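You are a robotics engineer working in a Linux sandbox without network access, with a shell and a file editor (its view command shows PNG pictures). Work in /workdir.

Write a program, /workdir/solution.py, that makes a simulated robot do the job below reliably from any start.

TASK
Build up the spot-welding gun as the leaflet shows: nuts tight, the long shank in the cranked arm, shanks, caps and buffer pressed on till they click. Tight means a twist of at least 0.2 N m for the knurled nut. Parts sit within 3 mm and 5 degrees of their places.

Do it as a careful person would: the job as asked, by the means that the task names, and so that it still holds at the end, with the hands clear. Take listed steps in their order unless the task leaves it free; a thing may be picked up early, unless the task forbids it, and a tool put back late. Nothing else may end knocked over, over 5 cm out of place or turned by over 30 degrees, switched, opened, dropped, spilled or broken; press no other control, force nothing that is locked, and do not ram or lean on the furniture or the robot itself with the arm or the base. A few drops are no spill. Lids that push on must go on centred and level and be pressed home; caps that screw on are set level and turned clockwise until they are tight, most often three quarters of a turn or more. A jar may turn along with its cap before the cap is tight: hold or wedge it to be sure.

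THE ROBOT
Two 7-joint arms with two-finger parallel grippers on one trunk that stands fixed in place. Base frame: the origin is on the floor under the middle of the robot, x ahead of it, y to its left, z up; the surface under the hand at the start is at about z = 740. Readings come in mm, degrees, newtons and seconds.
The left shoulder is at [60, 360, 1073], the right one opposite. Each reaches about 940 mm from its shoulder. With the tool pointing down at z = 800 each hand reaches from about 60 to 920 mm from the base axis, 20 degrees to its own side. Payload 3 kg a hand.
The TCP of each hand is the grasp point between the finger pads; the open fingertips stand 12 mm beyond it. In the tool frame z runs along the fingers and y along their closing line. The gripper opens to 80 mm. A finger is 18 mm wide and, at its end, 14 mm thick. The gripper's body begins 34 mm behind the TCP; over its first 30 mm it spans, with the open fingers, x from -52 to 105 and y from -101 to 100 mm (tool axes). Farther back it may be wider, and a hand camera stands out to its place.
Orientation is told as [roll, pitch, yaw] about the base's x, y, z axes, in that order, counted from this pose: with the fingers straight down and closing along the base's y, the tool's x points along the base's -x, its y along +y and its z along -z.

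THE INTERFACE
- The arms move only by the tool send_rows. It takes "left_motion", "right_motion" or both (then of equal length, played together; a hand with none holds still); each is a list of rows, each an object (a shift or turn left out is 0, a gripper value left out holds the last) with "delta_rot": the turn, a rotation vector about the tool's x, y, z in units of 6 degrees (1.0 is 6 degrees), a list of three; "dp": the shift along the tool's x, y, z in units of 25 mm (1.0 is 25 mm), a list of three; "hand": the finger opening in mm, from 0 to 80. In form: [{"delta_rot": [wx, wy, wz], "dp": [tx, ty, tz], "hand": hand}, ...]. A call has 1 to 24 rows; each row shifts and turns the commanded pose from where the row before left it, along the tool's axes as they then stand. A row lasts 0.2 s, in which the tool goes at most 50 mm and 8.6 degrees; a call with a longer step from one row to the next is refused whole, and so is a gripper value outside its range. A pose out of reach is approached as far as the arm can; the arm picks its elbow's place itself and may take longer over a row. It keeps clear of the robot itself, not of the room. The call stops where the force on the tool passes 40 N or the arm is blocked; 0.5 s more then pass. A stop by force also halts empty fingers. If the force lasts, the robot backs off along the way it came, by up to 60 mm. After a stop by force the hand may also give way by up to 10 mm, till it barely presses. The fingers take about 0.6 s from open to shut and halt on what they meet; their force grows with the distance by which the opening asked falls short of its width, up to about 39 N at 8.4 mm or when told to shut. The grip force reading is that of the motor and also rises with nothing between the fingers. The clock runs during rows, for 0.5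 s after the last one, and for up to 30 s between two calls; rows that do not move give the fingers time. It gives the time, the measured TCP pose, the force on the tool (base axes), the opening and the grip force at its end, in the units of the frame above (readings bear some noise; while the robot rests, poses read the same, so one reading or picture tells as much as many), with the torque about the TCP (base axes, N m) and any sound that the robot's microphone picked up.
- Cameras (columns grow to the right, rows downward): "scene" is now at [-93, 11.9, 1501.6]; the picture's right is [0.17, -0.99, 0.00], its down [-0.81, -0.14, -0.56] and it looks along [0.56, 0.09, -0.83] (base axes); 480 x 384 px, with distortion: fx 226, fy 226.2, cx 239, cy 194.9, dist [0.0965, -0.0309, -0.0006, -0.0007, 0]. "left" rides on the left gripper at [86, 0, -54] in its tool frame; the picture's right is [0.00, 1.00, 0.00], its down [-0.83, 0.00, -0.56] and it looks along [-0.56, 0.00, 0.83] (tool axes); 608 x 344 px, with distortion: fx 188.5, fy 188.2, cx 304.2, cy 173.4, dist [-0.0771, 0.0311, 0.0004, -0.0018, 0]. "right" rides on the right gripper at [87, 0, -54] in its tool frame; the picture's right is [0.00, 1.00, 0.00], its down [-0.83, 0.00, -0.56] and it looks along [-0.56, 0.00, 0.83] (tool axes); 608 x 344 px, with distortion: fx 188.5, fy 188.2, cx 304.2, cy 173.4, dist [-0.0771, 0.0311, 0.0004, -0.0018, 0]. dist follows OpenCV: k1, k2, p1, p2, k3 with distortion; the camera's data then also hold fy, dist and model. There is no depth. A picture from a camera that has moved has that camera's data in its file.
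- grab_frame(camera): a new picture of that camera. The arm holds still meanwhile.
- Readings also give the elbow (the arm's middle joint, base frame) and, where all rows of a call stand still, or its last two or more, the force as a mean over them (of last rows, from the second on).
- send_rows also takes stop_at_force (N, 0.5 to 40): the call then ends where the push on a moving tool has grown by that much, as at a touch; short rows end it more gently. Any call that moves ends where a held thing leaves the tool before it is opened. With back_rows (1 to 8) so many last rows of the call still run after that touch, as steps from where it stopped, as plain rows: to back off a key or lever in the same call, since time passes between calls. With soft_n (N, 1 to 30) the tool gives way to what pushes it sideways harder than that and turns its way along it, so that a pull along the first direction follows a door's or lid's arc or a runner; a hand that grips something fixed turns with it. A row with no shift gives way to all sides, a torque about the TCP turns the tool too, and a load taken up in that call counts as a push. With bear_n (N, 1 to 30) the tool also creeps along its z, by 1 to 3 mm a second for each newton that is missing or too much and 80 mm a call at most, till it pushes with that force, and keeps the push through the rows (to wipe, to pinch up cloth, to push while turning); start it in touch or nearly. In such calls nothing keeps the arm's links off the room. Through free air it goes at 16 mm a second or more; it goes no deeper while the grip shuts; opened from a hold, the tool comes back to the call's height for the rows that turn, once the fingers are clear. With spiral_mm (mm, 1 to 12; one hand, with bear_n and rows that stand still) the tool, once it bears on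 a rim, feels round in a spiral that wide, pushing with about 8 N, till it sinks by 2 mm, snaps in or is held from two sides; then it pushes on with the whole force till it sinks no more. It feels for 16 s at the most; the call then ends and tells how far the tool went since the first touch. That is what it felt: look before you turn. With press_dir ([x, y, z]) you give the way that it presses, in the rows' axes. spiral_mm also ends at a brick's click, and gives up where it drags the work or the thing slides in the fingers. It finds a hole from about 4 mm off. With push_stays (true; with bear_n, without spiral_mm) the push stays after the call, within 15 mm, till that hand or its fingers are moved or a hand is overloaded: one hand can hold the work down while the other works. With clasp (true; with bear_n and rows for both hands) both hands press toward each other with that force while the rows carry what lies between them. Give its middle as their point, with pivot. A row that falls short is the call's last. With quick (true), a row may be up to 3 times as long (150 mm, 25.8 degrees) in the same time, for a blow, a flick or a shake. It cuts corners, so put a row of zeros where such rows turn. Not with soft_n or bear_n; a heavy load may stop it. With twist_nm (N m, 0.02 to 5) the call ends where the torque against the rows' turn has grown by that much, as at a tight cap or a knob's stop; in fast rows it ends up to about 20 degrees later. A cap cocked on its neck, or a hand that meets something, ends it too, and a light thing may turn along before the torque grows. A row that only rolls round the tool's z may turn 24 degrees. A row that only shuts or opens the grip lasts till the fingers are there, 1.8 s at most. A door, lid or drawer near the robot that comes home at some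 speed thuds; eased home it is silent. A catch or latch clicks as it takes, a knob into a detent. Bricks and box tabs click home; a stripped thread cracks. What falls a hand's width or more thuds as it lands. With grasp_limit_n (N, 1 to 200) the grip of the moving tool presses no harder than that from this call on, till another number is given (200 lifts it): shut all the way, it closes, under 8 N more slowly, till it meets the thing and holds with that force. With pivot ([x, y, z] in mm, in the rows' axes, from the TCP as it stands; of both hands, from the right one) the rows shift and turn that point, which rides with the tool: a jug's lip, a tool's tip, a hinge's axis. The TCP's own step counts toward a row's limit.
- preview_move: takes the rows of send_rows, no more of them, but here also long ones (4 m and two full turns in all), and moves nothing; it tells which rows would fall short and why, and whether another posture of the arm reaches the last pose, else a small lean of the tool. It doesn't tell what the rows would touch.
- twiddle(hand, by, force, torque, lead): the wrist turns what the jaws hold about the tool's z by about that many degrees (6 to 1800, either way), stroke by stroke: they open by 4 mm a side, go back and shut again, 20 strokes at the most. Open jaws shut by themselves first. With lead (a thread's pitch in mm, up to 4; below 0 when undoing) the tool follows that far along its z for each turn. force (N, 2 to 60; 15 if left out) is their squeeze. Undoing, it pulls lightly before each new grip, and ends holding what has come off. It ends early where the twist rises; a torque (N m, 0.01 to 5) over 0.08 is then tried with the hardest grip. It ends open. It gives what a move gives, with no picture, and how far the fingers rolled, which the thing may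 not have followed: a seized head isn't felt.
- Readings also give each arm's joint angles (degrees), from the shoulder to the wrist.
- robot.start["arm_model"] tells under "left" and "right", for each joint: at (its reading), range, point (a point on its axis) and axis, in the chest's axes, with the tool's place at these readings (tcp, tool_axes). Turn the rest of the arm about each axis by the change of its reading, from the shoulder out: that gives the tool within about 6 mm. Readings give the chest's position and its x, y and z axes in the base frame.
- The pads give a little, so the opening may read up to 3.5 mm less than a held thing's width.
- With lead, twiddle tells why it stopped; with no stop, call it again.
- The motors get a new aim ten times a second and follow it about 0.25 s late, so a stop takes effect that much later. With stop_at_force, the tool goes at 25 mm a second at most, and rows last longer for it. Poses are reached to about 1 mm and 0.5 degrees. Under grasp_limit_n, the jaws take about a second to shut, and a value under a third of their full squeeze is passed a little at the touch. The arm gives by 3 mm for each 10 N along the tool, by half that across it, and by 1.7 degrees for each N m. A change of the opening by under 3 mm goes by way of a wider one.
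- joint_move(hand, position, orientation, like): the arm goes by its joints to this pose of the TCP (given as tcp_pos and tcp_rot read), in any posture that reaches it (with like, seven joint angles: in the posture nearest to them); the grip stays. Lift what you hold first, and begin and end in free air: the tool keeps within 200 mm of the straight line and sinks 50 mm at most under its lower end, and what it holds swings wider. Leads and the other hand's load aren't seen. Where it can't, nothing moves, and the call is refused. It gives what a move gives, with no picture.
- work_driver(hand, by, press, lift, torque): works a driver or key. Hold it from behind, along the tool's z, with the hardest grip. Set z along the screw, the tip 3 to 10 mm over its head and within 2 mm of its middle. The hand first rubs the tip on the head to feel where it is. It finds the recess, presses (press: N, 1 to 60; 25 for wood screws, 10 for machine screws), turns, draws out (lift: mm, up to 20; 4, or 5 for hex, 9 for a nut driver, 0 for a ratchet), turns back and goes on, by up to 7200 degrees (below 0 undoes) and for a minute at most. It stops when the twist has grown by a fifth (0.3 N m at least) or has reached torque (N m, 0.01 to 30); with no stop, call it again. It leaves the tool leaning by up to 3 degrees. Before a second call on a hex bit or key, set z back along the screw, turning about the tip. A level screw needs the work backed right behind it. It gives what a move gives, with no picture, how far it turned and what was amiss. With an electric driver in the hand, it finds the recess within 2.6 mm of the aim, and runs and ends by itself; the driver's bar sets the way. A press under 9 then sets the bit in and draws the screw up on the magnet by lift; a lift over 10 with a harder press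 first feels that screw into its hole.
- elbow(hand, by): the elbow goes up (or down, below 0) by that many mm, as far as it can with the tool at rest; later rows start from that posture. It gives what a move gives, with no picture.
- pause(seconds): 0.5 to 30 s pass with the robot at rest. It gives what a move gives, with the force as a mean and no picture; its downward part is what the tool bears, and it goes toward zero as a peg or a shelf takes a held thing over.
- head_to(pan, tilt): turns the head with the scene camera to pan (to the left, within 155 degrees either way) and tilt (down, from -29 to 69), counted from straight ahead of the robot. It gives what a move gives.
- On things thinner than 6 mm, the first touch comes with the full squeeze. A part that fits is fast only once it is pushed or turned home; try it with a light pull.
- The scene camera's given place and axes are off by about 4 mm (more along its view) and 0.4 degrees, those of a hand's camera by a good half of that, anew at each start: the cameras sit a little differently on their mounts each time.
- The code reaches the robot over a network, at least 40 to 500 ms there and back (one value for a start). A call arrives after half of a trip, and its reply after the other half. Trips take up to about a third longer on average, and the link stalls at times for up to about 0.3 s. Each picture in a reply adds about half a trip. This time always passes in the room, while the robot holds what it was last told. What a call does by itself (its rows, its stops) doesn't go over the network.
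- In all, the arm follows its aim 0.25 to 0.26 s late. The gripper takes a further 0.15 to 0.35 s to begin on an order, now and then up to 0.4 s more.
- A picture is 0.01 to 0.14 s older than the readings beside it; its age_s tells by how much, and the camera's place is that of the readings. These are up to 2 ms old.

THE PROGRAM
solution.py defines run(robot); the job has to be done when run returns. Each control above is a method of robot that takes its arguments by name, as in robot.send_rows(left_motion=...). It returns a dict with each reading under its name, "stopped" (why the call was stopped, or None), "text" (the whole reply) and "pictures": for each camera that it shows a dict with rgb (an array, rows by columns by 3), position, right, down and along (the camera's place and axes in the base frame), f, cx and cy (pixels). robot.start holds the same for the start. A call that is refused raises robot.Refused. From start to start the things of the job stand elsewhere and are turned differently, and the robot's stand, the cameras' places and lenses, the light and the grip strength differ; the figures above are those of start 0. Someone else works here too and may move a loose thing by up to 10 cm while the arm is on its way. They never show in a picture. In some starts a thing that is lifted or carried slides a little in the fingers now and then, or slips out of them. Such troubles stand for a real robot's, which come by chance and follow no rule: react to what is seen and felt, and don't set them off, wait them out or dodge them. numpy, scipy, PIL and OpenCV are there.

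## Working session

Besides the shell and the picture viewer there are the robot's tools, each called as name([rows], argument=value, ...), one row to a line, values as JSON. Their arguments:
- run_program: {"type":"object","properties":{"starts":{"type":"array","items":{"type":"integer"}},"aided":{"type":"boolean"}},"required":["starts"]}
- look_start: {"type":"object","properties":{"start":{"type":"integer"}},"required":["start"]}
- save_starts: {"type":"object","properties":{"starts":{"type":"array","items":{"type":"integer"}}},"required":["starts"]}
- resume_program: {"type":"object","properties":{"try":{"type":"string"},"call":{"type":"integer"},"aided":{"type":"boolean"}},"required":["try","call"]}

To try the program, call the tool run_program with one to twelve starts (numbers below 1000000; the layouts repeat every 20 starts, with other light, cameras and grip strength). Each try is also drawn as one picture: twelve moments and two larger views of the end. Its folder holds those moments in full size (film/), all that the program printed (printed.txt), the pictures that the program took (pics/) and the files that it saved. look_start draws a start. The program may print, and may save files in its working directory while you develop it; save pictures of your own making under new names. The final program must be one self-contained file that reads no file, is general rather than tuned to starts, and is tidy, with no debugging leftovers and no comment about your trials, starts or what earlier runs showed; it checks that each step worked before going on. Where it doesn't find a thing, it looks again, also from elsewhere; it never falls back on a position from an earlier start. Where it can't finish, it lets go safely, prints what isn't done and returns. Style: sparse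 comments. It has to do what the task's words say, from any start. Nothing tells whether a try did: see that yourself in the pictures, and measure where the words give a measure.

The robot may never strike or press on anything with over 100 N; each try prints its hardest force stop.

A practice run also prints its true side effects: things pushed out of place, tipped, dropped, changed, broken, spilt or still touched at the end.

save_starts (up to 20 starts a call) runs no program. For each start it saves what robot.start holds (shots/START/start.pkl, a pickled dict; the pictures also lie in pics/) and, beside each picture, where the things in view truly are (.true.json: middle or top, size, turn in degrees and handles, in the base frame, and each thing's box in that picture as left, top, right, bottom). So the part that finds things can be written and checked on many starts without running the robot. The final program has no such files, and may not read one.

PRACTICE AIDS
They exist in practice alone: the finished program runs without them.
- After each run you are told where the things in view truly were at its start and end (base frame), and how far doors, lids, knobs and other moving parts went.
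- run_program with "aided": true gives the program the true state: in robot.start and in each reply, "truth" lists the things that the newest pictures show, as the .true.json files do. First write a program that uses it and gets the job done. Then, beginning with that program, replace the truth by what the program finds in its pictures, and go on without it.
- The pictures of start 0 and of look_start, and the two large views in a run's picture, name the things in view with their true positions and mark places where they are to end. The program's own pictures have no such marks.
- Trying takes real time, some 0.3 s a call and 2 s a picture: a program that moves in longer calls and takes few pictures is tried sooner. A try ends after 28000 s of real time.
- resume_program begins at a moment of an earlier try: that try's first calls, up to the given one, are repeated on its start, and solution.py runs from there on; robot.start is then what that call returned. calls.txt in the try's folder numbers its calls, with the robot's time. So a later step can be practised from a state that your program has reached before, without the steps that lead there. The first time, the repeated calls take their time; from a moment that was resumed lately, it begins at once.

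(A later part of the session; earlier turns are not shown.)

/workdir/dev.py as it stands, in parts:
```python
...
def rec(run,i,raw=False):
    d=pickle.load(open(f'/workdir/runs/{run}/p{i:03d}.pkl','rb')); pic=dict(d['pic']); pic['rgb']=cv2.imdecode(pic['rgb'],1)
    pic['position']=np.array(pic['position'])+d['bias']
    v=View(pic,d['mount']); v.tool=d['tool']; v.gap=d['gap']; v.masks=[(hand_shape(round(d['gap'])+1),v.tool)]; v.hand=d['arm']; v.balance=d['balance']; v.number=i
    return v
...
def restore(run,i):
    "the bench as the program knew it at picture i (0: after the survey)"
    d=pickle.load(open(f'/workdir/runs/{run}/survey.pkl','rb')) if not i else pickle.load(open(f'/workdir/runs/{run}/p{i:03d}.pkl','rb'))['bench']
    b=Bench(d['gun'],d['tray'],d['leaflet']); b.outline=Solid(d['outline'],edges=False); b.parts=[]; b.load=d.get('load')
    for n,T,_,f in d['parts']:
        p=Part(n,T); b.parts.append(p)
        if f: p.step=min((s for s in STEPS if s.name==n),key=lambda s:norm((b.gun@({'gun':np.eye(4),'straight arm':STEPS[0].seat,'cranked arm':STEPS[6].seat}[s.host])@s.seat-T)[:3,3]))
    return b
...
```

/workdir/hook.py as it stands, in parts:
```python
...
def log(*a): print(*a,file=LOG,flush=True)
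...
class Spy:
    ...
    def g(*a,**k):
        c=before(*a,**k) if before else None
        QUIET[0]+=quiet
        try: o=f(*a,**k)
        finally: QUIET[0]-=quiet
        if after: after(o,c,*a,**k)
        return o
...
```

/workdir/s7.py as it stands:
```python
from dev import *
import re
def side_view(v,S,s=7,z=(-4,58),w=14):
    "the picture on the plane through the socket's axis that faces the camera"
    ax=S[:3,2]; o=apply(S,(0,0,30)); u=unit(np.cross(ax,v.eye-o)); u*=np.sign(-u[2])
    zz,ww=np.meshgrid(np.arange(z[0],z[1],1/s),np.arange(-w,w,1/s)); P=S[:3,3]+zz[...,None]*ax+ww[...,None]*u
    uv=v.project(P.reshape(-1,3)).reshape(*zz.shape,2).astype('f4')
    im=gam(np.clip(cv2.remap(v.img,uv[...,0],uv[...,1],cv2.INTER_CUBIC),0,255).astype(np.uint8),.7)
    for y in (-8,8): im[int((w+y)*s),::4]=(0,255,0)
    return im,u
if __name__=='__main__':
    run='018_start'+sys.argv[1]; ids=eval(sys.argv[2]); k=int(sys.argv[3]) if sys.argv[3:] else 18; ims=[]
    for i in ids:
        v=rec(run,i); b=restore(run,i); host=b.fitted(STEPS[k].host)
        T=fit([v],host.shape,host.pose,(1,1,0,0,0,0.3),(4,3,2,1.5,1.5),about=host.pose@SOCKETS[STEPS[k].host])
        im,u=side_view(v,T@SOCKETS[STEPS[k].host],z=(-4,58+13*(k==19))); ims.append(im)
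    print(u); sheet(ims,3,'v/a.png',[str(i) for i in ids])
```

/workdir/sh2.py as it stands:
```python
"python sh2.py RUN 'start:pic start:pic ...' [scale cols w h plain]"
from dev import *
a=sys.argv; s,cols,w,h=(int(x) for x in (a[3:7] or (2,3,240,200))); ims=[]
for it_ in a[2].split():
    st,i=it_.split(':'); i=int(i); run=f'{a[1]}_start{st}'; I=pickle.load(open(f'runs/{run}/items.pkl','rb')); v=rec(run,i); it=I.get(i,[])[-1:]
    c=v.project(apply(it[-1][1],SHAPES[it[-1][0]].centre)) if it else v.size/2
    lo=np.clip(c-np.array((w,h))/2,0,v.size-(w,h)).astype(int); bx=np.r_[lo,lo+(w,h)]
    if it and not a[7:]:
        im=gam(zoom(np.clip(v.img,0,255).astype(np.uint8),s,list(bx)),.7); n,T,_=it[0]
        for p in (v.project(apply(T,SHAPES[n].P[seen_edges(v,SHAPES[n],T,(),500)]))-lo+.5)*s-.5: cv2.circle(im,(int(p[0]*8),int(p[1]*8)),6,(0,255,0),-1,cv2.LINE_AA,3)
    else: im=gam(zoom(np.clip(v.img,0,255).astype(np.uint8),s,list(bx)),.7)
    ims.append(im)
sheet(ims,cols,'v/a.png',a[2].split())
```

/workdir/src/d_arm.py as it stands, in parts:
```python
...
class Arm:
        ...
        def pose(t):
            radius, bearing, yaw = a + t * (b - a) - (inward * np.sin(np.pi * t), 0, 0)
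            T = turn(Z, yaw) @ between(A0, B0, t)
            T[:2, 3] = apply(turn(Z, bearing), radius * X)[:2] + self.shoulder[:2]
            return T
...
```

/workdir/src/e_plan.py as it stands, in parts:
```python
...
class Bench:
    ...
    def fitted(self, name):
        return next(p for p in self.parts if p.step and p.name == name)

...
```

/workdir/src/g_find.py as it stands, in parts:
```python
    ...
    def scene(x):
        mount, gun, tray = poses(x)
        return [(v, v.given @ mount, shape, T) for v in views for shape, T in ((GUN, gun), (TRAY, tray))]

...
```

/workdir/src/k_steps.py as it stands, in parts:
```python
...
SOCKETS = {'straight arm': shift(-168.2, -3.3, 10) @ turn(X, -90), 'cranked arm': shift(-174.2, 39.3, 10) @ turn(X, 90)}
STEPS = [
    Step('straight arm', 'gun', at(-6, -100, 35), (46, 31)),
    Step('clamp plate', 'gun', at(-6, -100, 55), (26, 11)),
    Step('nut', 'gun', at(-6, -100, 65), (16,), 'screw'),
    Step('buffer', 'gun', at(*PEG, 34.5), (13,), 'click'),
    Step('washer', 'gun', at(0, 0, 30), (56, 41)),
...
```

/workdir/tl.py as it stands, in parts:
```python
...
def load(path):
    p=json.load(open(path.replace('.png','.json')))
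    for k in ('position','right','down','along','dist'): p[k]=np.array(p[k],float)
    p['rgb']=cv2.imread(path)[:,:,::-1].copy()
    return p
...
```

```bash
cd /workdir; export OMP_NUM_THREADS=1; python - <<'E'
import json,glob
d=json.load(open(glob.glob('/workdir/shots/0/pics/*scene.true.json')[0])); t=d['things'] if isinstance(d,dict) else d
print([x for x in t if 'pin' in x['name']]); print([k for k in d] if isinstance(d,dict) else '')
E
grep -n "'pin'" src/b_model.py src/e_plan.py | cut -c1-250; for f in runs/01[78]*/log.txt; do sed -n '/^STEP 9/,/^STEP 1/p' $f | grep "  seen" | head -1 | awk '{printf "%s ", $3}'; done; echo; for f in runs/01[78]*/log.txt; do sed -n '/^STEP 17/,/^STEP [12][^7]/p' $f | grep -E "hold|push|true" | sed -E 's/<T.*//; s/calls [0-9]+//; s/drop 0 misses//; s/pitch.*//; s/\[0.0 0.0 0.0\]//g' | tr -s ' \n' ' ' | cut -c1-230; echo; done | grep .; python sh2.py 018 "53:191 53:192 53:194 57:98 58:84 61:115" 4 3 125 110
```

```text
[{'name': 'link pin', 'centre': [274.0, -68.0, 759.0], 'size': [18.0, 18.0, 38.0], 'yaw': 153.0, 'tilt': 0, 'foot_top_z': [740.0, 778.0], 'box': [276, 224, 282, 231]}]
['time_s', 'things']
src/b_model.py:88:    'pin': Shape([Solid(post(0, 0, 9, 27.5, 38), 'red'), Solid(post(0, 0, 3.9, 0, 28), 'steel')]),
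src/e_plan.py:26:    'pin': [((0, 0, 33), None, 18, 4, 0)],
src/e_plan.py:44:         'pin': (0, 79, 180), 'short shank': (90,), 'long shank': (90,), 'cap': (90, 0, 180), 'clamp plate': (0, 90)}
src/e_plan.py:343:        leeway = 2 if (name, rest) == ('pin', 0) else 18 if name in ROUND - {'washer'} and not rest % 180 else 32
h2.2 h1.5 h1.7 h1.4 h1.6 h2.4 h1.2 h1.6 h1.7 h1.6 h1.5 h3.3 h1.8 h1.7 h1.0 h2.1 h2.0 h1.8 h1.7 h1.6 
 hold p123 True push at [0.6 -0.5 -1.3] ['snap'] 
 hold p208 True push at [0.5 0.5 -2.9] ['snap'] 
 hold p105 True push at [0.5 0.8 -1.6] ['snap'] 
 hold p110 True push at [0.7 0.0 -1.3] [] 
 hold p116 True push at [0.8 0.5 -1.8] ['snap'] 
 hold p134 True push at [0.7 1.6 -5.1] [] 
 hold p131 True push at [0.5 0.9 -2.2] [] 
 hold p125 True push at [0.4 1.1 -1.2] [] 
 hold p137 0.81/0.79 push at [0.3 -1.1 -7.9] [] true [-2.2 0.6 4.1] 
 hold p192 0.66/0.78 push at [-0.2 0.1 7.3] [] !not true [-1.9 -0.1 16.3] hold p194 0.67/0.78 push at [-0.7 -0.7 10.1] [] !not true [-0.8 -0.8 16.4] 
 hold p96 0.76/0.78 push at [0.2 -0.3 -9.4] ['snap'] true [-1.4 14.2 23.8] 
 hold p98 0.75/0.71 push at [-0.3 -0.2 -7.9] ['snap'] true [0.7 18.3 23.8] 
 hold p84 0.77/0.80 push at [0.5 0.4 -6.8] ['snap'] true [0.2 15.0 26.0] 
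 hold p125 0.76/0.78 push at [0.9 -0.3 -8.4] [] true [-1.5 0.8 2.9] 
 hold p183 0.87/0.78 push at [1.2 -0.5 -7.6] ['snap'] true [-0.8 15.6 27.4] 
 hold p115 0.77/0.81 push at [0.7 0.7 -5.7] ['snap'] true [-1.4 15.9 24.4] 
 hold p113 0.79/0.78 push at [0.3 -0.5 -7.9] ['snap'] true [-2.2 16.5 24.0] 
```

View /workdir/v/a.png

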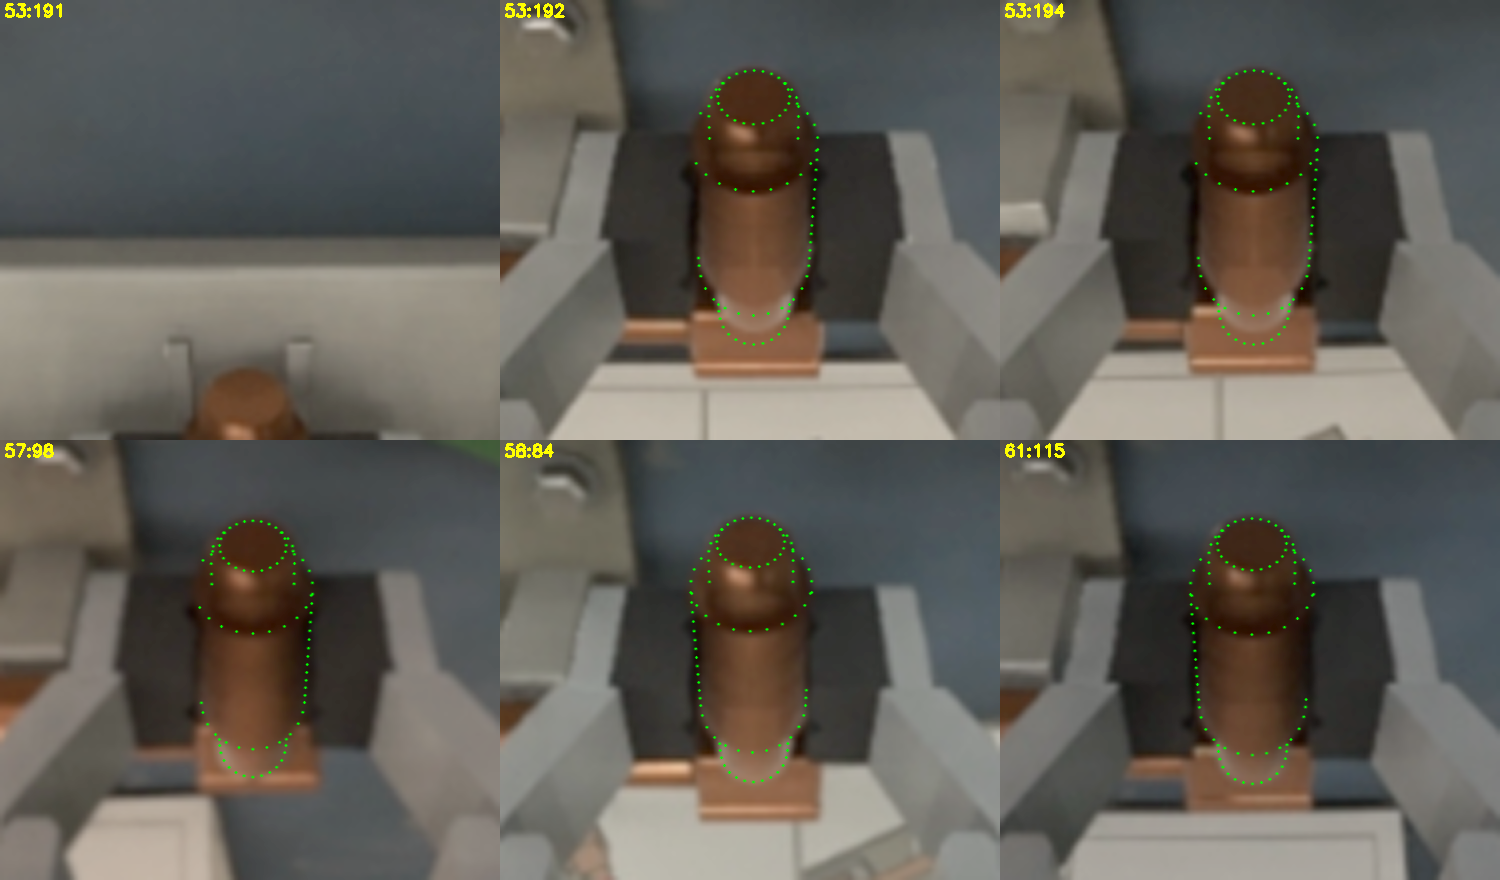

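```bash
cd /workdir; python lg.py 018_start53 17 i | grep "\. at" | cut -c6-70 | paste - - | column -t | head -16; echo; python lg.py 018_start57 17 i | grep "\. at" | cut -c6-70 | paste - - | column -t; echo;  python lg.py 018_start52 17 i | grep "\. at" | cut -c6-70 | paste - - | column -t; python lg.py 018_start58 19 i | grep "\. at\|true\|push" | cut -c3-70 | paste - - | column -t; for f in runs/018*/log.txt; do sed -n '/^STEP 19/,/^STEP 2/p' $f | grep -E "push|true" | sed -E 's/<T.*//; s/calls [0-9]+//; s/drop 0 misses//; s/pitch.*//; s/\[0.0 0.0 0.0\]//g' | tr -s ' \n' ' ' | cut -c1-230; echo; done | grep .
```

```text
 push at [-0.3 -0.3 -0.3] [] true [-0.2 -0.1 4.7] 
 push at [0.7 0.3 -3.4] [] true [-0.3 0.6 2.1] 
 push at [-0.5 0.6 -3.3] [] true [-0.8 -0.6 2.9] 
 push at [-0.1 1.1 -1.2] [] true [-0.1 -0.4 3.3] 
 push at [0.3 0.4 0.2] [] true [-0.6 0.3 3.3] 
 push at [-0.5 0.8 -1.1] [] true [-0.7 -0.3 2.3] 
 push at [0.4 -0.4 -0.7] [] true [-0.2 0.4 2.1] bash: column: command not found
bash: column: command not found
bash: column: command not found
bash: column: command not found
```

```bash
cd /workdir; for s in 53 57 52; do python lg.py 018_start$s 17 i | grep "\. at" | cut -c10-70 | tr -d '[]' | tr '\n' '|' ; echo; echo; done
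```

```text
0.3 -0.2 24.6 F 1.5 0.1 0.4 |-0.0 0.2 18.9 F -0.7 -0.3 -0.2 |0.1 0.4 17.2 F 0.3 -0.4 -0.4 |-0.1 0.4 16.1 F -0.3 -0.2 0.1 |0.5 -0.8 14.1 F 0.6 -0.5 1.1 |-0.8 -0.3 13.1 F -0.6 -0.3 -0.4 |0.1 -0.2 12.2 F 0.5 -1.3 1.4 |-0.7 -0.1 7.1 F 0.9 -0.9 3.7 |-0.8 0.0 7.0 F -0.4 -0.7 2.7 |-0.9 0.1 6.9 F 0.2 -0.2 2.8 |-0.3 0.2 7.3 F -0.1 0.3 2.0 |-0.2 0.2 7.3 F -0.9 -0.4 2.4 |-0.1 0.1 7.2 F -1.6 -0.6 2.5 |-0.2 0.1 7.3 F 0.4 -0.3 1.1 |0.5 0.3 24.3 F 0.6 0.0 -0.1 |-0.6 -0.4 17.6 F -1.1 0.4 -0.8 |0.2 -0.2 16.7 F -0.9 0.0 -0.1 |-0.0 -0.1 16.0 F -0.3 -0.6 0.6 |-0.1 -0.1 14.8 F -0.1 -0.3 1.9 |0.1 -0.1 13.4 F 0.2 -1.6 3.9 |-0.0 -0.2 12.8 F -0.1 -0.2 2.7 |0.1 -0.4 12.1 F 0.1 -1.1 3.8 |0.0 -0.4 12.0 F -0.4 -0.5 2.6 |-1.0 -0.2 9.2 F 0.4 -0.3 11.8 |-1.2 -0.2 9.1 F -1.2 -1.0 8.3 |-0.9 -0.1 9.6 F -1.5 -2.0 4.6 |-0.8 -0.0 9.7 F -0.5 0.3 3.4 |-0.9 -0.6 10.0 F -0.5 -0.2 3.0 |-0.7 -0.7 10.0 F -1.1 -0.0 2.5 |-0.7 -0.7 10.1 F 0.7 -1.1 1.7 |

-0.3 -0.6 24.4 F 1.0 0.2 0.1 |-0.3 0.7 18.5 F -0.5 -0.5 -0.7 |0.1 -0.1 17.3 F 0.3 -0.8 -0.1 |-0.1 0.4 16.0 F 0.2 -0.2 -0.1 |-0.3 -0.2 14.6 F -0.4 -0.9 -0.9 |-0.5 -0.0 13.1 F 0.2 -0.1 -0.1 |0.2 0.4 12.2 F 0.4 -0.4 -0.6 |-0.1 -0.8 6.5 F -1.2 1.4 0.1 |-0.2 -0.7 2.5 F 0.4 0.4 -0.3 |-0.4 -0.5 1.5 F 0.0 -0.6 -0.4 |-0.3 -0.3 0.5 F 0.7 -0.0 0.2 |-0.5 -0.1 -0.1 F 0.6 -2.0 0.5 |0.0 0.1 -1.1 F -0.2 -1.9 0.7 |-0.0 -0.6 -1.6 F 0.9 0.1 0.2 |-0.5 -0.1 -2.1 F 0.3 0.6 -0.5 |0.1 0.2 -3.2 F -0.4 -0.2 0.5 |-0.2 0.0 -4.1 F 1.2 0.1 0.4 |0.0 -0.6 -5.3 F -0.9 1.5 0.3 |-0.2 -0.5 -6.3 F -1.0 2.7 1.6 |-0.2 -0.4 -7.1 F -0.3 1.2 1.7 |-0.6 -0.6 -7.6 F 1.8 -1.1 2.7 |-0.4 -0.1 -9.0 F 0.8 0.0 4.0 'snap'|-0.3 0.1 -8.6 F 0.3 -0.7 1.9 'snap'|-0.3 0.1 -8.5 F 0.8 1.9 0.6 'snap'|-0.4 -0.0 -8.5 F 1.5 1.9 2.1 'snap'|-0.3 -0.2 -8.0 F 1.5 -0.5 1.3 'snap'|-0.3 -0.2 -7.9 F 1.4 -0.2 0.8 'snap'|

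-0.1 -0.1 24.8 F 0.4 -0.9 -0.6 |-0.1 0.3 18.6 F 0.7 0.7 0.7 |0.2 -1.0 17.8 F 0.1 0.6 -0.4 |0.5 -0.8 16.1 F -0.2 -0.0 0.7 |0.6 -0.2 15.7 F 0.6 0.6 0.3 |0.3 0.1 14.2 F 0.9 0.4 -0.5 |0.1 0.1 12.5 F 0.4 0.1 1.2 |0.1 0.2 11.6 F -0.2 0.6 0.1 |-0.0 0.2 5.5 F 0.7 0.5 -0.2 |0.4 0.0 2.7 F -0.1 -0.1 0.1 |0.4 -0.5 2.5 F 0.4 1.7 0.5 |0.1 -0.7 1.6 F 1.1 -0.6 0.8 |0.3 0.1 0.5 F 0.9 -2.1 1.2 |0.1 0.1 -0.1 F 0.8 -2.4 0.6 |0.3 -0.0 -1.0 F 1.7 -0.5 0.4 |0.5 -0.2 -2.0 F 1.8 -0.8 0.8 |0.2 -0.2 -3.0 F 1.1 -0.6 1.0 |0.8 -0.4 -4.3 F -1.5 -1.4 1.2 |0.3 -0.5 -5.2 F 0.5 -0.0 0.6 |0.3 -0.7 -5.7 F 1.2 -1.1 1.9 |0.4 -0.9 -7.3 F -2.1 -2.0 3.0 |0.4 -1.1 -8.2 F 0.7 -0.8 3.3 |0.3 -1.1 -8.2 F 0.4 -0.2 3.5 |0.3 -1.1 -7.9 F 0.8 0.4 1.1 |
```

```bash
cd /workdir; export OMP_NUM_THREADS=1; cat > s9.py <<'E'
from s7 import *
for s in (52,53,54,56,57,60,61,63):
    run='018_start%d'%s; step=None; reg=None; n=0; out=[]
    for l in open(f'runs/{run}/log.txt'):
        if l.startswith('STEP'): step=int(l.split()[1]); n=0
        if step==18:
            if l.startswith('  register'): reg=int(l.split()[1][1:])
            if l.startswith('  pinch'):
                n+=1
                ok=l.count('snap')>l.count('pop'); v=rec(run,reg); b=restore(run,reg+1); host=b.fitted(STEPS[step].host)
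                S=host.pose@SOCKETS[STEPS[step].host]
                im,u=side_view(v,S,s=10,z=(8,62),w=10); g=im.astype('f4'); red=g[...,0]-g[...,2]; lum=g.sum(2)
                top=lum[25:60].mean(0); face=np.argmin(np.gradient(cv2.GaussianBlur(top[None],(0,0),3)[0])[30:110])+30
                tip=np.argmin(np.gradient(cv2.GaussianBlur(red[95:135].mean(0)[None],(0,0),4)[0])[400:])+400
                out.append('%.1f%s'%((tip-face)/10-36.6,'OK' if ok else ''))
    print(s,out)
E
python s9.py
```

```text
52 ['2.2', '0.8', '3.5', '3.8', '3.6OK']
53 ['2.2', '4.0', '3.5', '3.7', '3.4', '3.8', '4.0', '3.1OK']
54 ['2.6', '3.3', '3.7', '3.7', '4.1', '3.5', '3.6', '3.7OK']
56 ['2.3', '4.2', '3.2', '4.0', '3.5', '3.0', '4.2OK']
57 ['1.6', '4.4', '3.3OK']
60 ['2.3', '4.2', '4.1', '3.6', '3.8', '4.0', '2.8', '3.2', '3.8OK']
61 ['2.3', '3.8', '3.1OK']
63 ['2.6', '1.2', '3.9OK']
```

```bash
cd /workdir && ls && wc -l src/*.py && cat src/p_fit.py
```

```text
__pycache__
acc.py
acc2.py
ba.py
bak
build.sh
c1.py
c2.py
c3.py
cal0.pkl
ch.py
com.py
com2.py
dev.py
drops.py
dry.py
e1.py
e2.py
fake.py
fix.pkl
g1.py
g2.py
g3.py
g4.py
g5.py
g6.py
g7.py
hook.py
lay.py
lg.py
m.py
mc.py
mc0.txt
mc1.txt
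o0
o0.old
o1
o1.old
pics
plan_view.py
plot.py
post.py
pr.py
prof.out
replay.out
replay.py
runs
rv.py
s1.py
s2.py
s3.pkl
s3.py
s4.py
s5.py
s6.py
s7.py
s8.py
s9.py
sh2.py
shots
shunt.pkl
solution.py
sp.py
src
start0
sub.py
sv.py
t.py
tl.py
top.py
tp.py
tr.py
up.py
v
x1.py
x10.py
x2.py
x3.py
x4.py
x5.py
x6.py
x7.py
x8.py
x9.py
xh.py
xlib.py
   262 src/a_geom.py
   114 src/b_model.py
   181 src/c_view.py
   224 src/d_arm.py
   507 src/e_plan.py
    42 src/f_move.py
   109 src/g_find.py
   256 src/h_parts.py
    54 src/k_steps.py
   168 src/m_job.py
   161 src/n_hands.py
   459 src/p_fit.py
  2537 total


# ---------------------------------------------------------------- fitting the parts

PITCH = 1.25
THREAD = 7.6
RUN_IN = 9
PINCH_FORCES = (6, 9, 12, 15, 18)
CAP_DROOP = 1.6


def bring(station, arm, step):
    """Carries the held part to just before its seat. Gives its pose when seated and how far over that to let go."""
    grip, bench = arm.load, station.bench
    for _ in range(3):
        target = bench.seat(step)
        around = bench.obstacles(target[:3, 3], 330, grip.part)
        _, pose, drop = least(best_way_in(grip, target, around), (99, *best_way_in(grip, target, around, 2)[1:]))
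        if pose is None:
            break
        spin, entry = inv(target) @ pose, shift(0, 0, step.gates[0] + RUN_IN)
        planned = pose @ entry @ inv(grip.held)
        aside = 14 * planned[:3, 0] * (1, 1, 0) * (step.fixing == 'screw')
        if not station.travel(arm, shift(aside + 15 * Z) @ planned):
            break
        view = arm.look()
        grip.part.pose = view.tool @ grip.held
        station.register([view], step.host)
        if check_hold(station, view, grip) < 0.45 and step.name not in ROUND or step.name == 'shunt' and grip.quality < 0.5:
            arm.mishaps.append(pose @ inv(grip.held))
            break
        pose = bench.seat(step) @ spin
        before = pose @ entry @ inv(grip.held)
        if norm(rotvec(inv(planned) @ before)) < 4:
            arm.line(shift(aside + 12 * Z) @ before)
            if arm.feel(-12 * Z) > 2 or aside.any() and arm.feel(-aside, pace=5) > 2:
                break
            arm.settle(before, 0.7, grip.held[:3, 3], pose[:3, 2])
            return pose, drop
    return None, 0


def next_spot(centre, misses):
    """The likeliest place of a hole that was expected at the centre."""
    spots = centre + level_grid(-3.5, 3.5, -3.5, 3.5, 0, 0.5)[..., :2].reshape(-1, 2)
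    odds = np.exp(-0.5 * (norm(spots - centre) / 1.6) ** 2)
    for miss in misses:
        odds *= 1 - 0.9 * np.exp(-(norm(spots - miss) / 1.1) ** 4)
    return spots[odds.argmax()]


def swings_away(step):
    return step.name in ELECTRODE and step.host == 'cranked arm'


def push_on(arm, step, pose, drop, firmness):
    """Slides the held part onto its seat in short steps. It gives way sideways, and tries other spots where it sticks."""
    axes, held, heard = pose[:3, :3], arm.load.held, len(arm.sounds)
    home = THREAD if step.fixing == 'screw' else drop
    # A long part tips in the fingers when it is forced.
    gentle, leeway = firmness * np.clip(170 / SHAPES[step.name].radius, 1.7, 5), 6
    if swings_away(step):
        gentle, leeway = 3, 14
    gates, misses, pressed, landed = [home, *step.gates], [], 0, 0
    centre = spot = np.zeros(2)
    arm.tare()
    for _ in range(160):
        place, force = (inv(pose) @ arm.pose @ held)[:3, 3], (arm.force - arm.rest) @ axes
        height, push, clicked = place[2], force[2], 'snap' in arm.sounds[heard:]
        ahead = min([max(height - gate - 3, 0) for gate in gates if height > gate - 3] + [6])
        pressed = pressed + push / (10 if ahead else gentle) if push > (10 if ahead else gentle) else 0
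        if arm.lost_load or clicked or height < (home + 0.7 if drop else home - leeway) or len(misses) > 8:
            break
        if misses and height < gates[-1] - 4:
            centre, misses = spot, []
        if height < step.gates[-1] - 3:
            if step.name in ELECTRODE:
                landed = landed + push / 3 if push > 2.4 + 0.3 * norm(force[:2]) else 0
            if landed > 1.7 or push > (3.5 if height < home + 2.5 and step.fixing != 'click' else 11):
                break
        elif pressed > 2:
            misses.append(place[:2])
            gates.append(height)
            spot = next_spot(centre, misses)
            arm.inch(axes @ (0, 0, 2.5 + push / 3.3), axes @ (*np.clip(spot - place[:2], -1.8, 1.8), 0))
            continue
        if norm(force[:2]) > 1.6:
            spot = place[:2] + 0.18 * force[:2]
        pace = 0 if landed else 0.9 if push > gentle or step.name in ELECTRODE and height < 4 else max(ahead, 1.3)
        arm.inch(axes @ (*np.clip(0.55 * (spot - place[:2]), -1.5, 1.5), -pace))
    if arm.lost_load or not (clicked or home - leeway < height < min(home + leeway - 1.5, step.gates[-1] - 3)):
        return False
    arm.ease(2 if step.fixing == 'click' else 4)
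    return True


def lies_true(station, arm, step, pose):
    """Looks, before letting go, whether a long part has tipped, or the cranked arm has only been pushed aside."""
    grip = arm.load
    if swings_away(step) and station.clicks < 1:
        view = arm.look()
        grip.part.pose = view.tool @ grip.held
        station.register([view], step.host)
        return (inv(station.bench.seat(step)) @ grip.part.pose)[2, 3] < step.gates[0] - 2.2
    if step.name not in HEAVY:
        return True
    share = check_hold(station, arm.look(), grip)
    off = inv(pose) @ grip.part.pose
    return off[2, 3] < 4 and angle_between(off[:3, 2], Z) < 5 and (share > 0.88 or step.name != 'shunt')


def best_hand(station, tools, width, slack, without=None):
    """The arm, pose and opening that suit best of the given (cost, pose) pairs."""
    around = station.bench.obstacles(tools[0][1][:3, 3], 300, without)
    options = []
    for cost, tool in tools:
        room, opening = room_cost(around, BENCH_LEVEL, tool, width, slack)
        options += [(cost + room + effort(arm, tool) + arm.awkwardness(tool) + arm.parked, arm, tool, opening) for arm in station.arms]
    return (cheapest(options) + [(np.inf, None, None, None)])[0][1:]


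def press_down(station, part, force):
    """Presses on the top of an upright part with a shut fingertip."""
    top = apply(part.pose, (0, 0, part.shape.points[:, 2].max()))
    tools = [(0, tool_pose(top + 8 * Z, yaw) @ shift(0, -7, -12)) for yaw in range(0, 360, 30)]
    arm, tool, _ = best_hand(station, tools, 0, (0,))
    if arm and station.travel(arm, shift(0, 0, 30) @ tool, 0):
        if come_down(arm, tool):
            arm.tare()
            arm.press(-16 * Z, force)
        arm.nudge(30 * Z)


def lift_tip(arm, seat, back, height):
    """Rolls the pinching hand about the socket's back, so that the other finger lifts what it presses on."""
    arm.send([turned_about(arm.aim, apply(seat, back * Z), np.cross(seat[:3, 2], Z), np.degrees(height / arm.gap))] * 3)


def pinch(station, part, step):
    """Squeezes a shank or cap home against the back of its socket, so that the gun's arm bears no load. A joint that has
    popped loose sags, and clicks again as it is lifted straight. Tells whether the part was there."""
    bench = station.bench
    back = (inv(step.seat) @ SOCKETS[step.host])[2, 3] - 8.7
    width = part.shape.points[:, 2].max() - back - 0.7
    opening = min(width + 13, 80)

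    def tools():
        seat = bench.seat(step)
        middle = apply(seat, (0, 0, back + width / 2 + 0.8))
        return [((pitch / 28) ** 2, tool_pose(middle, heading(seat[:3, 2]) + side, pitch) @ shift(0, 0, -6))
                for side in (90, -90) for pitch in PITCHES[:7]]

    arm, tool, _ = best_hand(station, tools(), opening, (0,), part)
    if arm is None or not station.travel(arm, shift(0, 0, 35) @ tool, opening):
        return False
    station.register([arm.look()], step.host)
    tool, seat = min((T for _, T in tools()), key=lambda T: apart(T, tool)), bench.seat(step)
    there = come_down(arm, tool, 20)
    if there:
        arm.tare()
        heard = len(arm.sounds)
        arm.squeeze(4, width + 0.4)
        arm.ease(1.5)
        if part.name == 'cap' and not arm.sounds[heard:]:
            lift_tip(arm, seat, back, CAP_DROOP)
        for force in PINCH_FORCES:
            if there and not arm.sounds[heard:]:
                arm.squeeze(force)
                there = arm.gap > width - 4
        if there and not arm.sounds[heard:] and 'pop' in arm.sounds:
            arm.squeeze(6)
            for _ in range(9):
                if not arm.sounds[heard:]:
                    lift_tip(arm, seat, back, 0.65)
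        arm.squeeze(FULL_GRIP, opening)
        arm.line(tool)
    arm.nudge(35 * Z)
    return there


def click_home(station, part, step):
    """Presses till this step has brought one more click than pops; a cap may knock its shank loose."""
    for _ in range(6 if step.name in ELECTRODE else 3):
        if station.clicks > 0:
            break
        if step.name not in ELECTRODE:
            press_down(station, part, 14)
        elif not pinch(station, part, step):
            return False
    return station.clicks > 0


def hub_error(station, view):
    """Measures the cranked arm against the post in the same picture. Gives its seat there and how far it is off."""
    bench = station.bench
    crank, seat = bench.fitted('cranked arm'), bench.seat(MOUNTING['cranked arm'])
    view.expect(bench.things(crank))
    poses = [fit([view], crank.shape, crank.pose @ turn(Z, a), (2, 2, 0, 0, 0, 3), (7, 5, 3, 2, 1.5), about=crank.pose) for a in (0, -2.5, 2.5)]
    crank.pose = max(poses, key=lambda T: match([view], crank.shape, T))
    gun = fit([view.expect(bench.things()[1:])], GUN, bench.gun, (1, 1, 0, 0, 0, 0), (3, 2, 1.5, 1.5))
    seat = gun @ inv(bench.gun) @ seat
    return seat, norm((seat - crank.pose)[:2, 3])


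def centre_hub(station, within):
    """Centres the cranked arm's hole on the post, so that the bush finds room between the two."""
    crank = station.bench.fitted('cranked arm')

    def tools():
        return [(cost + abs(s - 40) / 8, tool_pose(apply(crank.pose, s * across(151) + 17 * Z), heading(crank.pose[:3, 0]) + yaw))
                for s in (40, 44, 36) for cost, yaw in ((0, 151), (1, -29))]

    arm, tool, opening = best_hand(station, tools(), 33, (9, 6), crank)
    if arm is None or not station.travel(arm, shift(0, 0, 35) @ tool, opening):
        return
    if hub_error(station, arm.look())[1] > within:
        if come_down(arm, min((T for _, T in tools()), key=lambda T: apart(T, tool))):
            arm.grip(0)
            for _ in range(3):
                view = arm.look()
                seat, error = hub_error(station, view)
                if error < 0.7:
                    break
                held = inv(view.tool) @ crank.pose
                arm.settle(shift(1.5 * Z) @ seat @ inv(held), 0.5, held[:3, 3])
                arm.settle(seat @ inv(held), 0.5, held[:3, 3])
                crank.pose = seat
            arm.grip(opening)
        arm.nudge(35 * Z)


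def swing_crank(station):
    """Brings the link hole over the cylinder's eye, by gently shutting the fingers on the arm's rod where that belongs."""
    bench = station.bench
    crank, eye = bench.fitted('cranked arm'), apply(bench.gun, (*LINK, 0))
    for attempt in range(4):
        station.register(station.look_round(apply(crank.pose, (-70, 35, 20)), 170, (40 * attempt,)), crank.name)
        pivot = crank.pose[:3, 3]
        angle = wrap(heading(eye - pivot) - heading(apply(crank.pose, (*LINK, 0)) - pivot))
        if abs(angle) < 0.9:
            return
        goal = turned_about(crank.pose, pivot, Z, np.clip(angle, -6, 6))
        tools = [(0, tool_pose(apply(goal, (-148, 36, 18)), heading(goal[:3, 0]) + yaw)) for yaw in (0, 180)]
        arm, tool, opening = best_hand(station, tools, 16, (12 + 5.2 * min(abs(angle), 6),), crank)
        if arm and station.travel(arm, shift(0, 0, 30) @ tool, opening):
            if come_down(arm, tool):
                arm.squeeze(4)
                arm.squeeze(4)
                arm.squeeze(FULL_GRIP, opening)
                bench.move_host(crank, goal)
            arm.nudge(30 * Z)


def inspect(station, views, part, step, seat):
    """Checks that the part is on its seat; if not, it counts as loose again."""
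    quality, pose = height_seen(views, part.shape, seat, step.gates[0])
    if gone_by(part, pose) > 2.5 or quality < 0.35:
        more = station.look_round(apply(seat, part.shape.centre), 130, (60, -60))
        views += [view.expect(station.bench.things(part)) for view in more]
        quality, pose = height_seen(views, part.shape, seat, step.gates[0])
    if quality < 0.25:
        station.find_again(part)
    elif gone_by(part, pose) < 2.8:
        return True
    part.pose = pose
    return False


def widest_sweep(arm, around, top):
    """The tool's place for turning a nut with this top, and the yaws between which the open fingers have room."""
    yaws = arm.polar(shift(top))[1] - 45 * arm.side + np.arange(-140, 141, 5)
    best = None, [0]
    for bite in (9, 6.5, 4.5, 3.5):
        place = top + (12 - bite) * Z
        free = [around.clearance(hand_bulk(34), tool_pose(place, yaw)) > 1.3 and arm.strain(tool_pose(place, yaw)) < 1 for yaw in yaws]
        sweep = max(([yaws[i] for i in group] for ok, group in itertools.groupby(range(len(yaws)), free.__getitem__) if ok),
                    key=len, default=[])
        if len(sweep) > 1.5 * len(best[1]):
            best = place, sweep
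    return best[0], best[1][-1], best[1][0]


def roll_to(arm, yaw, pace=23, **options):
    start, angle = arm.aim, arm.polar(arm.aim)[2] - yaw
    count = int(abs(angle) / pace) + 1
    return arm.send([start @ turn(Z, angle * (i + 1) / count) for i in range(count)], **options)


def tighten(station, nut, step):
    """Runs the nut down its stud stroke by stroke, and pulls it up with the full grip. Gives the arm that did it."""
    bench = station.bench

    def top(turned):
        return apply(bench.seat(step), (0, 0, 14.6 + max(THREAD - turned / 360 * PITCH, 0)))

    around = bench.obstacles(top(0), 300, nut)
    arm = min(station.arms, key=lambda a: effort(a, tool_pose(top(2000), a.polar(shift(top(0)))[1])) + a.parked / 2)
    turned, twist_wanted = 360 / PITCH * np.clip(THREAD - (nut.pose - bench.seat(step))[2, 3], 0, THREAD), 0.28
    there = stiff = tight = False
    for _ in range(40):
        place, start, end = widest_sweep(arm, around, top(turned + 280))
        if place is None:
            break
        if not there or not end - 3 < arm.polar(arm.aim)[2] < start + 3:
            if not station.travel(arm, tool_pose(place + 22 * Z, start), 34):
                break
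            if step.host != 'gun':
                station.register([arm.look()], step.host)
            place[:2], there = top(0)[:2], True
            arm.feel(place + Z - arm.aim[:3, 3])
            arm.settle(tool_pose(place + Z, start), 0.6)
        else:
            roll_to(arm, start)
            arm.line(tool_pose(place + Z, start))
        arm.send([arm.aim, shift(-Z) @ arm.aim], 0 if stiff else 19)
        if abs(arm.gap - 24.3) > 2.7:
            break
        if stiff:
            tight, stiff = not roll_to(arm, max(end, start - 46), 2, twist_nm=twist_wanted), False
            twist_wanted = max(twist_wanted - 0.035, 0.21)
        else:
            stiff = not roll_to(arm, end, twist_nm=0.15)
            twist_wanted = twist_wanted if stiff else 0.28
        turned += start - arm.polar(arm.pose)[2]
        arm.send([arm.aim], 34)
        if tight:
            break
    arm.grip(34)
    arm.nudge(35 * Z)
    return arm if tight else None


def make_fast(station, arm, part, step):
    """Tightens or presses a part that is on its seat, and checks it."""
    if step.fixing == 'click':
        part.pose = station.bench.seat(step)
        fast = click_home(station, part, step)
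    elif step.fixing == 'screw':
        fast = arm = tighten(station, part, step)
    if step.fixing and not fast:
        station.find_again(part)
        return False
    part.pose = station.bench.seat(step)
    if step.fixing == 'click' or inspect(station, [station.glance(arm, part)] if arm else [], part, step, part.pose):
        part.step = step
    return part.step is step


def fit_part(station, arm, step):
    grip = arm.load
    for firmness in (1,) if step.name in ('large bush', 'shunt') else (1, 2):
        pose, drop = bring(station, arm, step)
        if pose is None:
            break
        if not push_on(arm, step, pose, drop, firmness) or not lies_true(station, arm, step, pose):
            arm.mishaps.append(pose @ inv(grip.held))
            if arm.lost_load:
                break
            way_out = max(step.gates[0] + RUN_IN - (inv(pose) @ arm.pose @ grip.held)[2, 3], 1)
            if arm.feel(way_out * pose[:3, 2], 14) < RUN_IN:
                continue
        let_go(arm)
        return make_fast(station, arm, grip.part, step)
    if still_held(station, arm):
        set_down(station, arm, station.bench.seat(step))
    return False


def on_seat(part, step, seat):
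    """Whether a loose part has come to lie on its seat, or so near that it only has to be made fast."""
    *aside, height = apply(inv(seat), part.centre) - part.shape.centre
    slack = {None: 2.8, 'screw': THREAD + 3, 'click': step.gates[0] - 2}[step.fixing]
    facing = (inv(seat) @ part.pose).diagonal()
    return np.hypot(*aside) < 3 and -3 < height < slack and facing[2] > 0.99 and (part.name in ROUND or abs(facing[0]) > 0.997)


def clear_ground(station, step):
    """Moves away the loose parts that would come to lie under the part of this step."""
    bench = station.bench
    coming, target = [(SHAPES[step.name], bench.seat(step))], bench.gun @ shift(0, 0, 100)
    for _ in range(5):
        under = [part for part in bench.loose() if part.name != step.name and bench.headroom(part, coming) < 4]
        _, grip = least((np.inf, None), *(plan_relay(bench, station.arms, p, grips(bench, station.arms, p), target) for p in under))
        if grip is None:
            break
        if take(station, grip):
            set_down(station, grip.arm, target)


def build(station, step):
    bench, stuck, tried = station.bench, 0, False
    bench.step = step
    station.sounds.clear()
    if step.name in HEAVY:
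        clear_ground(station, step)
    for attempt in range(16):
        if step.name in ('small bush', 'pin'):
            swing_crank(station)
        if not bench.loose(step.name):
            station.search(step.name, bench.tray[:3, 3])
        target, parts = bench.seat(step), bench.loose(step.name)
        if not parts:
            raise Unfinished(f'the {step.name} is nowhere to be seen')
        there = [part for part in parts if on_seat(part, step, target)]
        if there and attempt % 4 < 3:
            if make_fast(station, None, there[0], step):
                return
            continue
        cost, action = choose(bench, station.arms, [part for part in parts if part.strayed], target)
        if cost == np.inf:
            cost, action = choose(bench, station.arms, [part for part in parts if not part.strayed], target)
        if cost == np.inf:
            stuck += 1
            if stuck > 2:
                raise Unfinished(f'the hands cannot get at the {step.name}')
            station.find_again(parts[0])
        elif action[0] == 'drag':
            drag(station, *action[1:])
        elif action[0] == 'relay':
            if take(station, action[1]):
                set_down(station, action[1].arm, target)
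        else:
            if step.name == 'large bush':
                centre_hub(station, 0.8 if tried else 1.3)
            tried = True
            if take(station, action[1]) and fit_part(station, action[1].arm, step):
                return
    raise Unfinished(f'the {step.name} would not go on')


def check_pin(station):
    """Work on the cranked arm can lift the link pin; if so, it is pressed down again."""
    pin = station.bench.fitted('pin')
    for _ in range(2):
        views = [view.expect(station.bench.things(pin)) for view in station.look_round(pin.centre, 130, (0, 60))]
        seat = station.bench.seat(pin.step)
        pin.pose = height_seen(views, pin.shape, seat, 12)[1]
        if (pin.pose - seat)[2, 3] > 1.5:
            press_down(station, pin, 8)
        else:
            break


def run(robot):
    station, to_do = Station(robot), list(STEPS)
    try:
        station.survey()
        while to_do:
            build(station, to_do[0])
            to_do.pop(0)
        swing_crank(station)
        check_pin(station)
    except (Unfinished, robot.Refused) as trouble:
        print(f'Stopped: {trouble}. Not fitted: {", ".join(step.name for step in to_do)}.')
    for arm in station.arms:
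        if arm.load:
            arm.feel((BENCH_LEVEL - arm.pose[2, 3]) * Z, 3)
            let_go(arm)
        station.park(arm)
```

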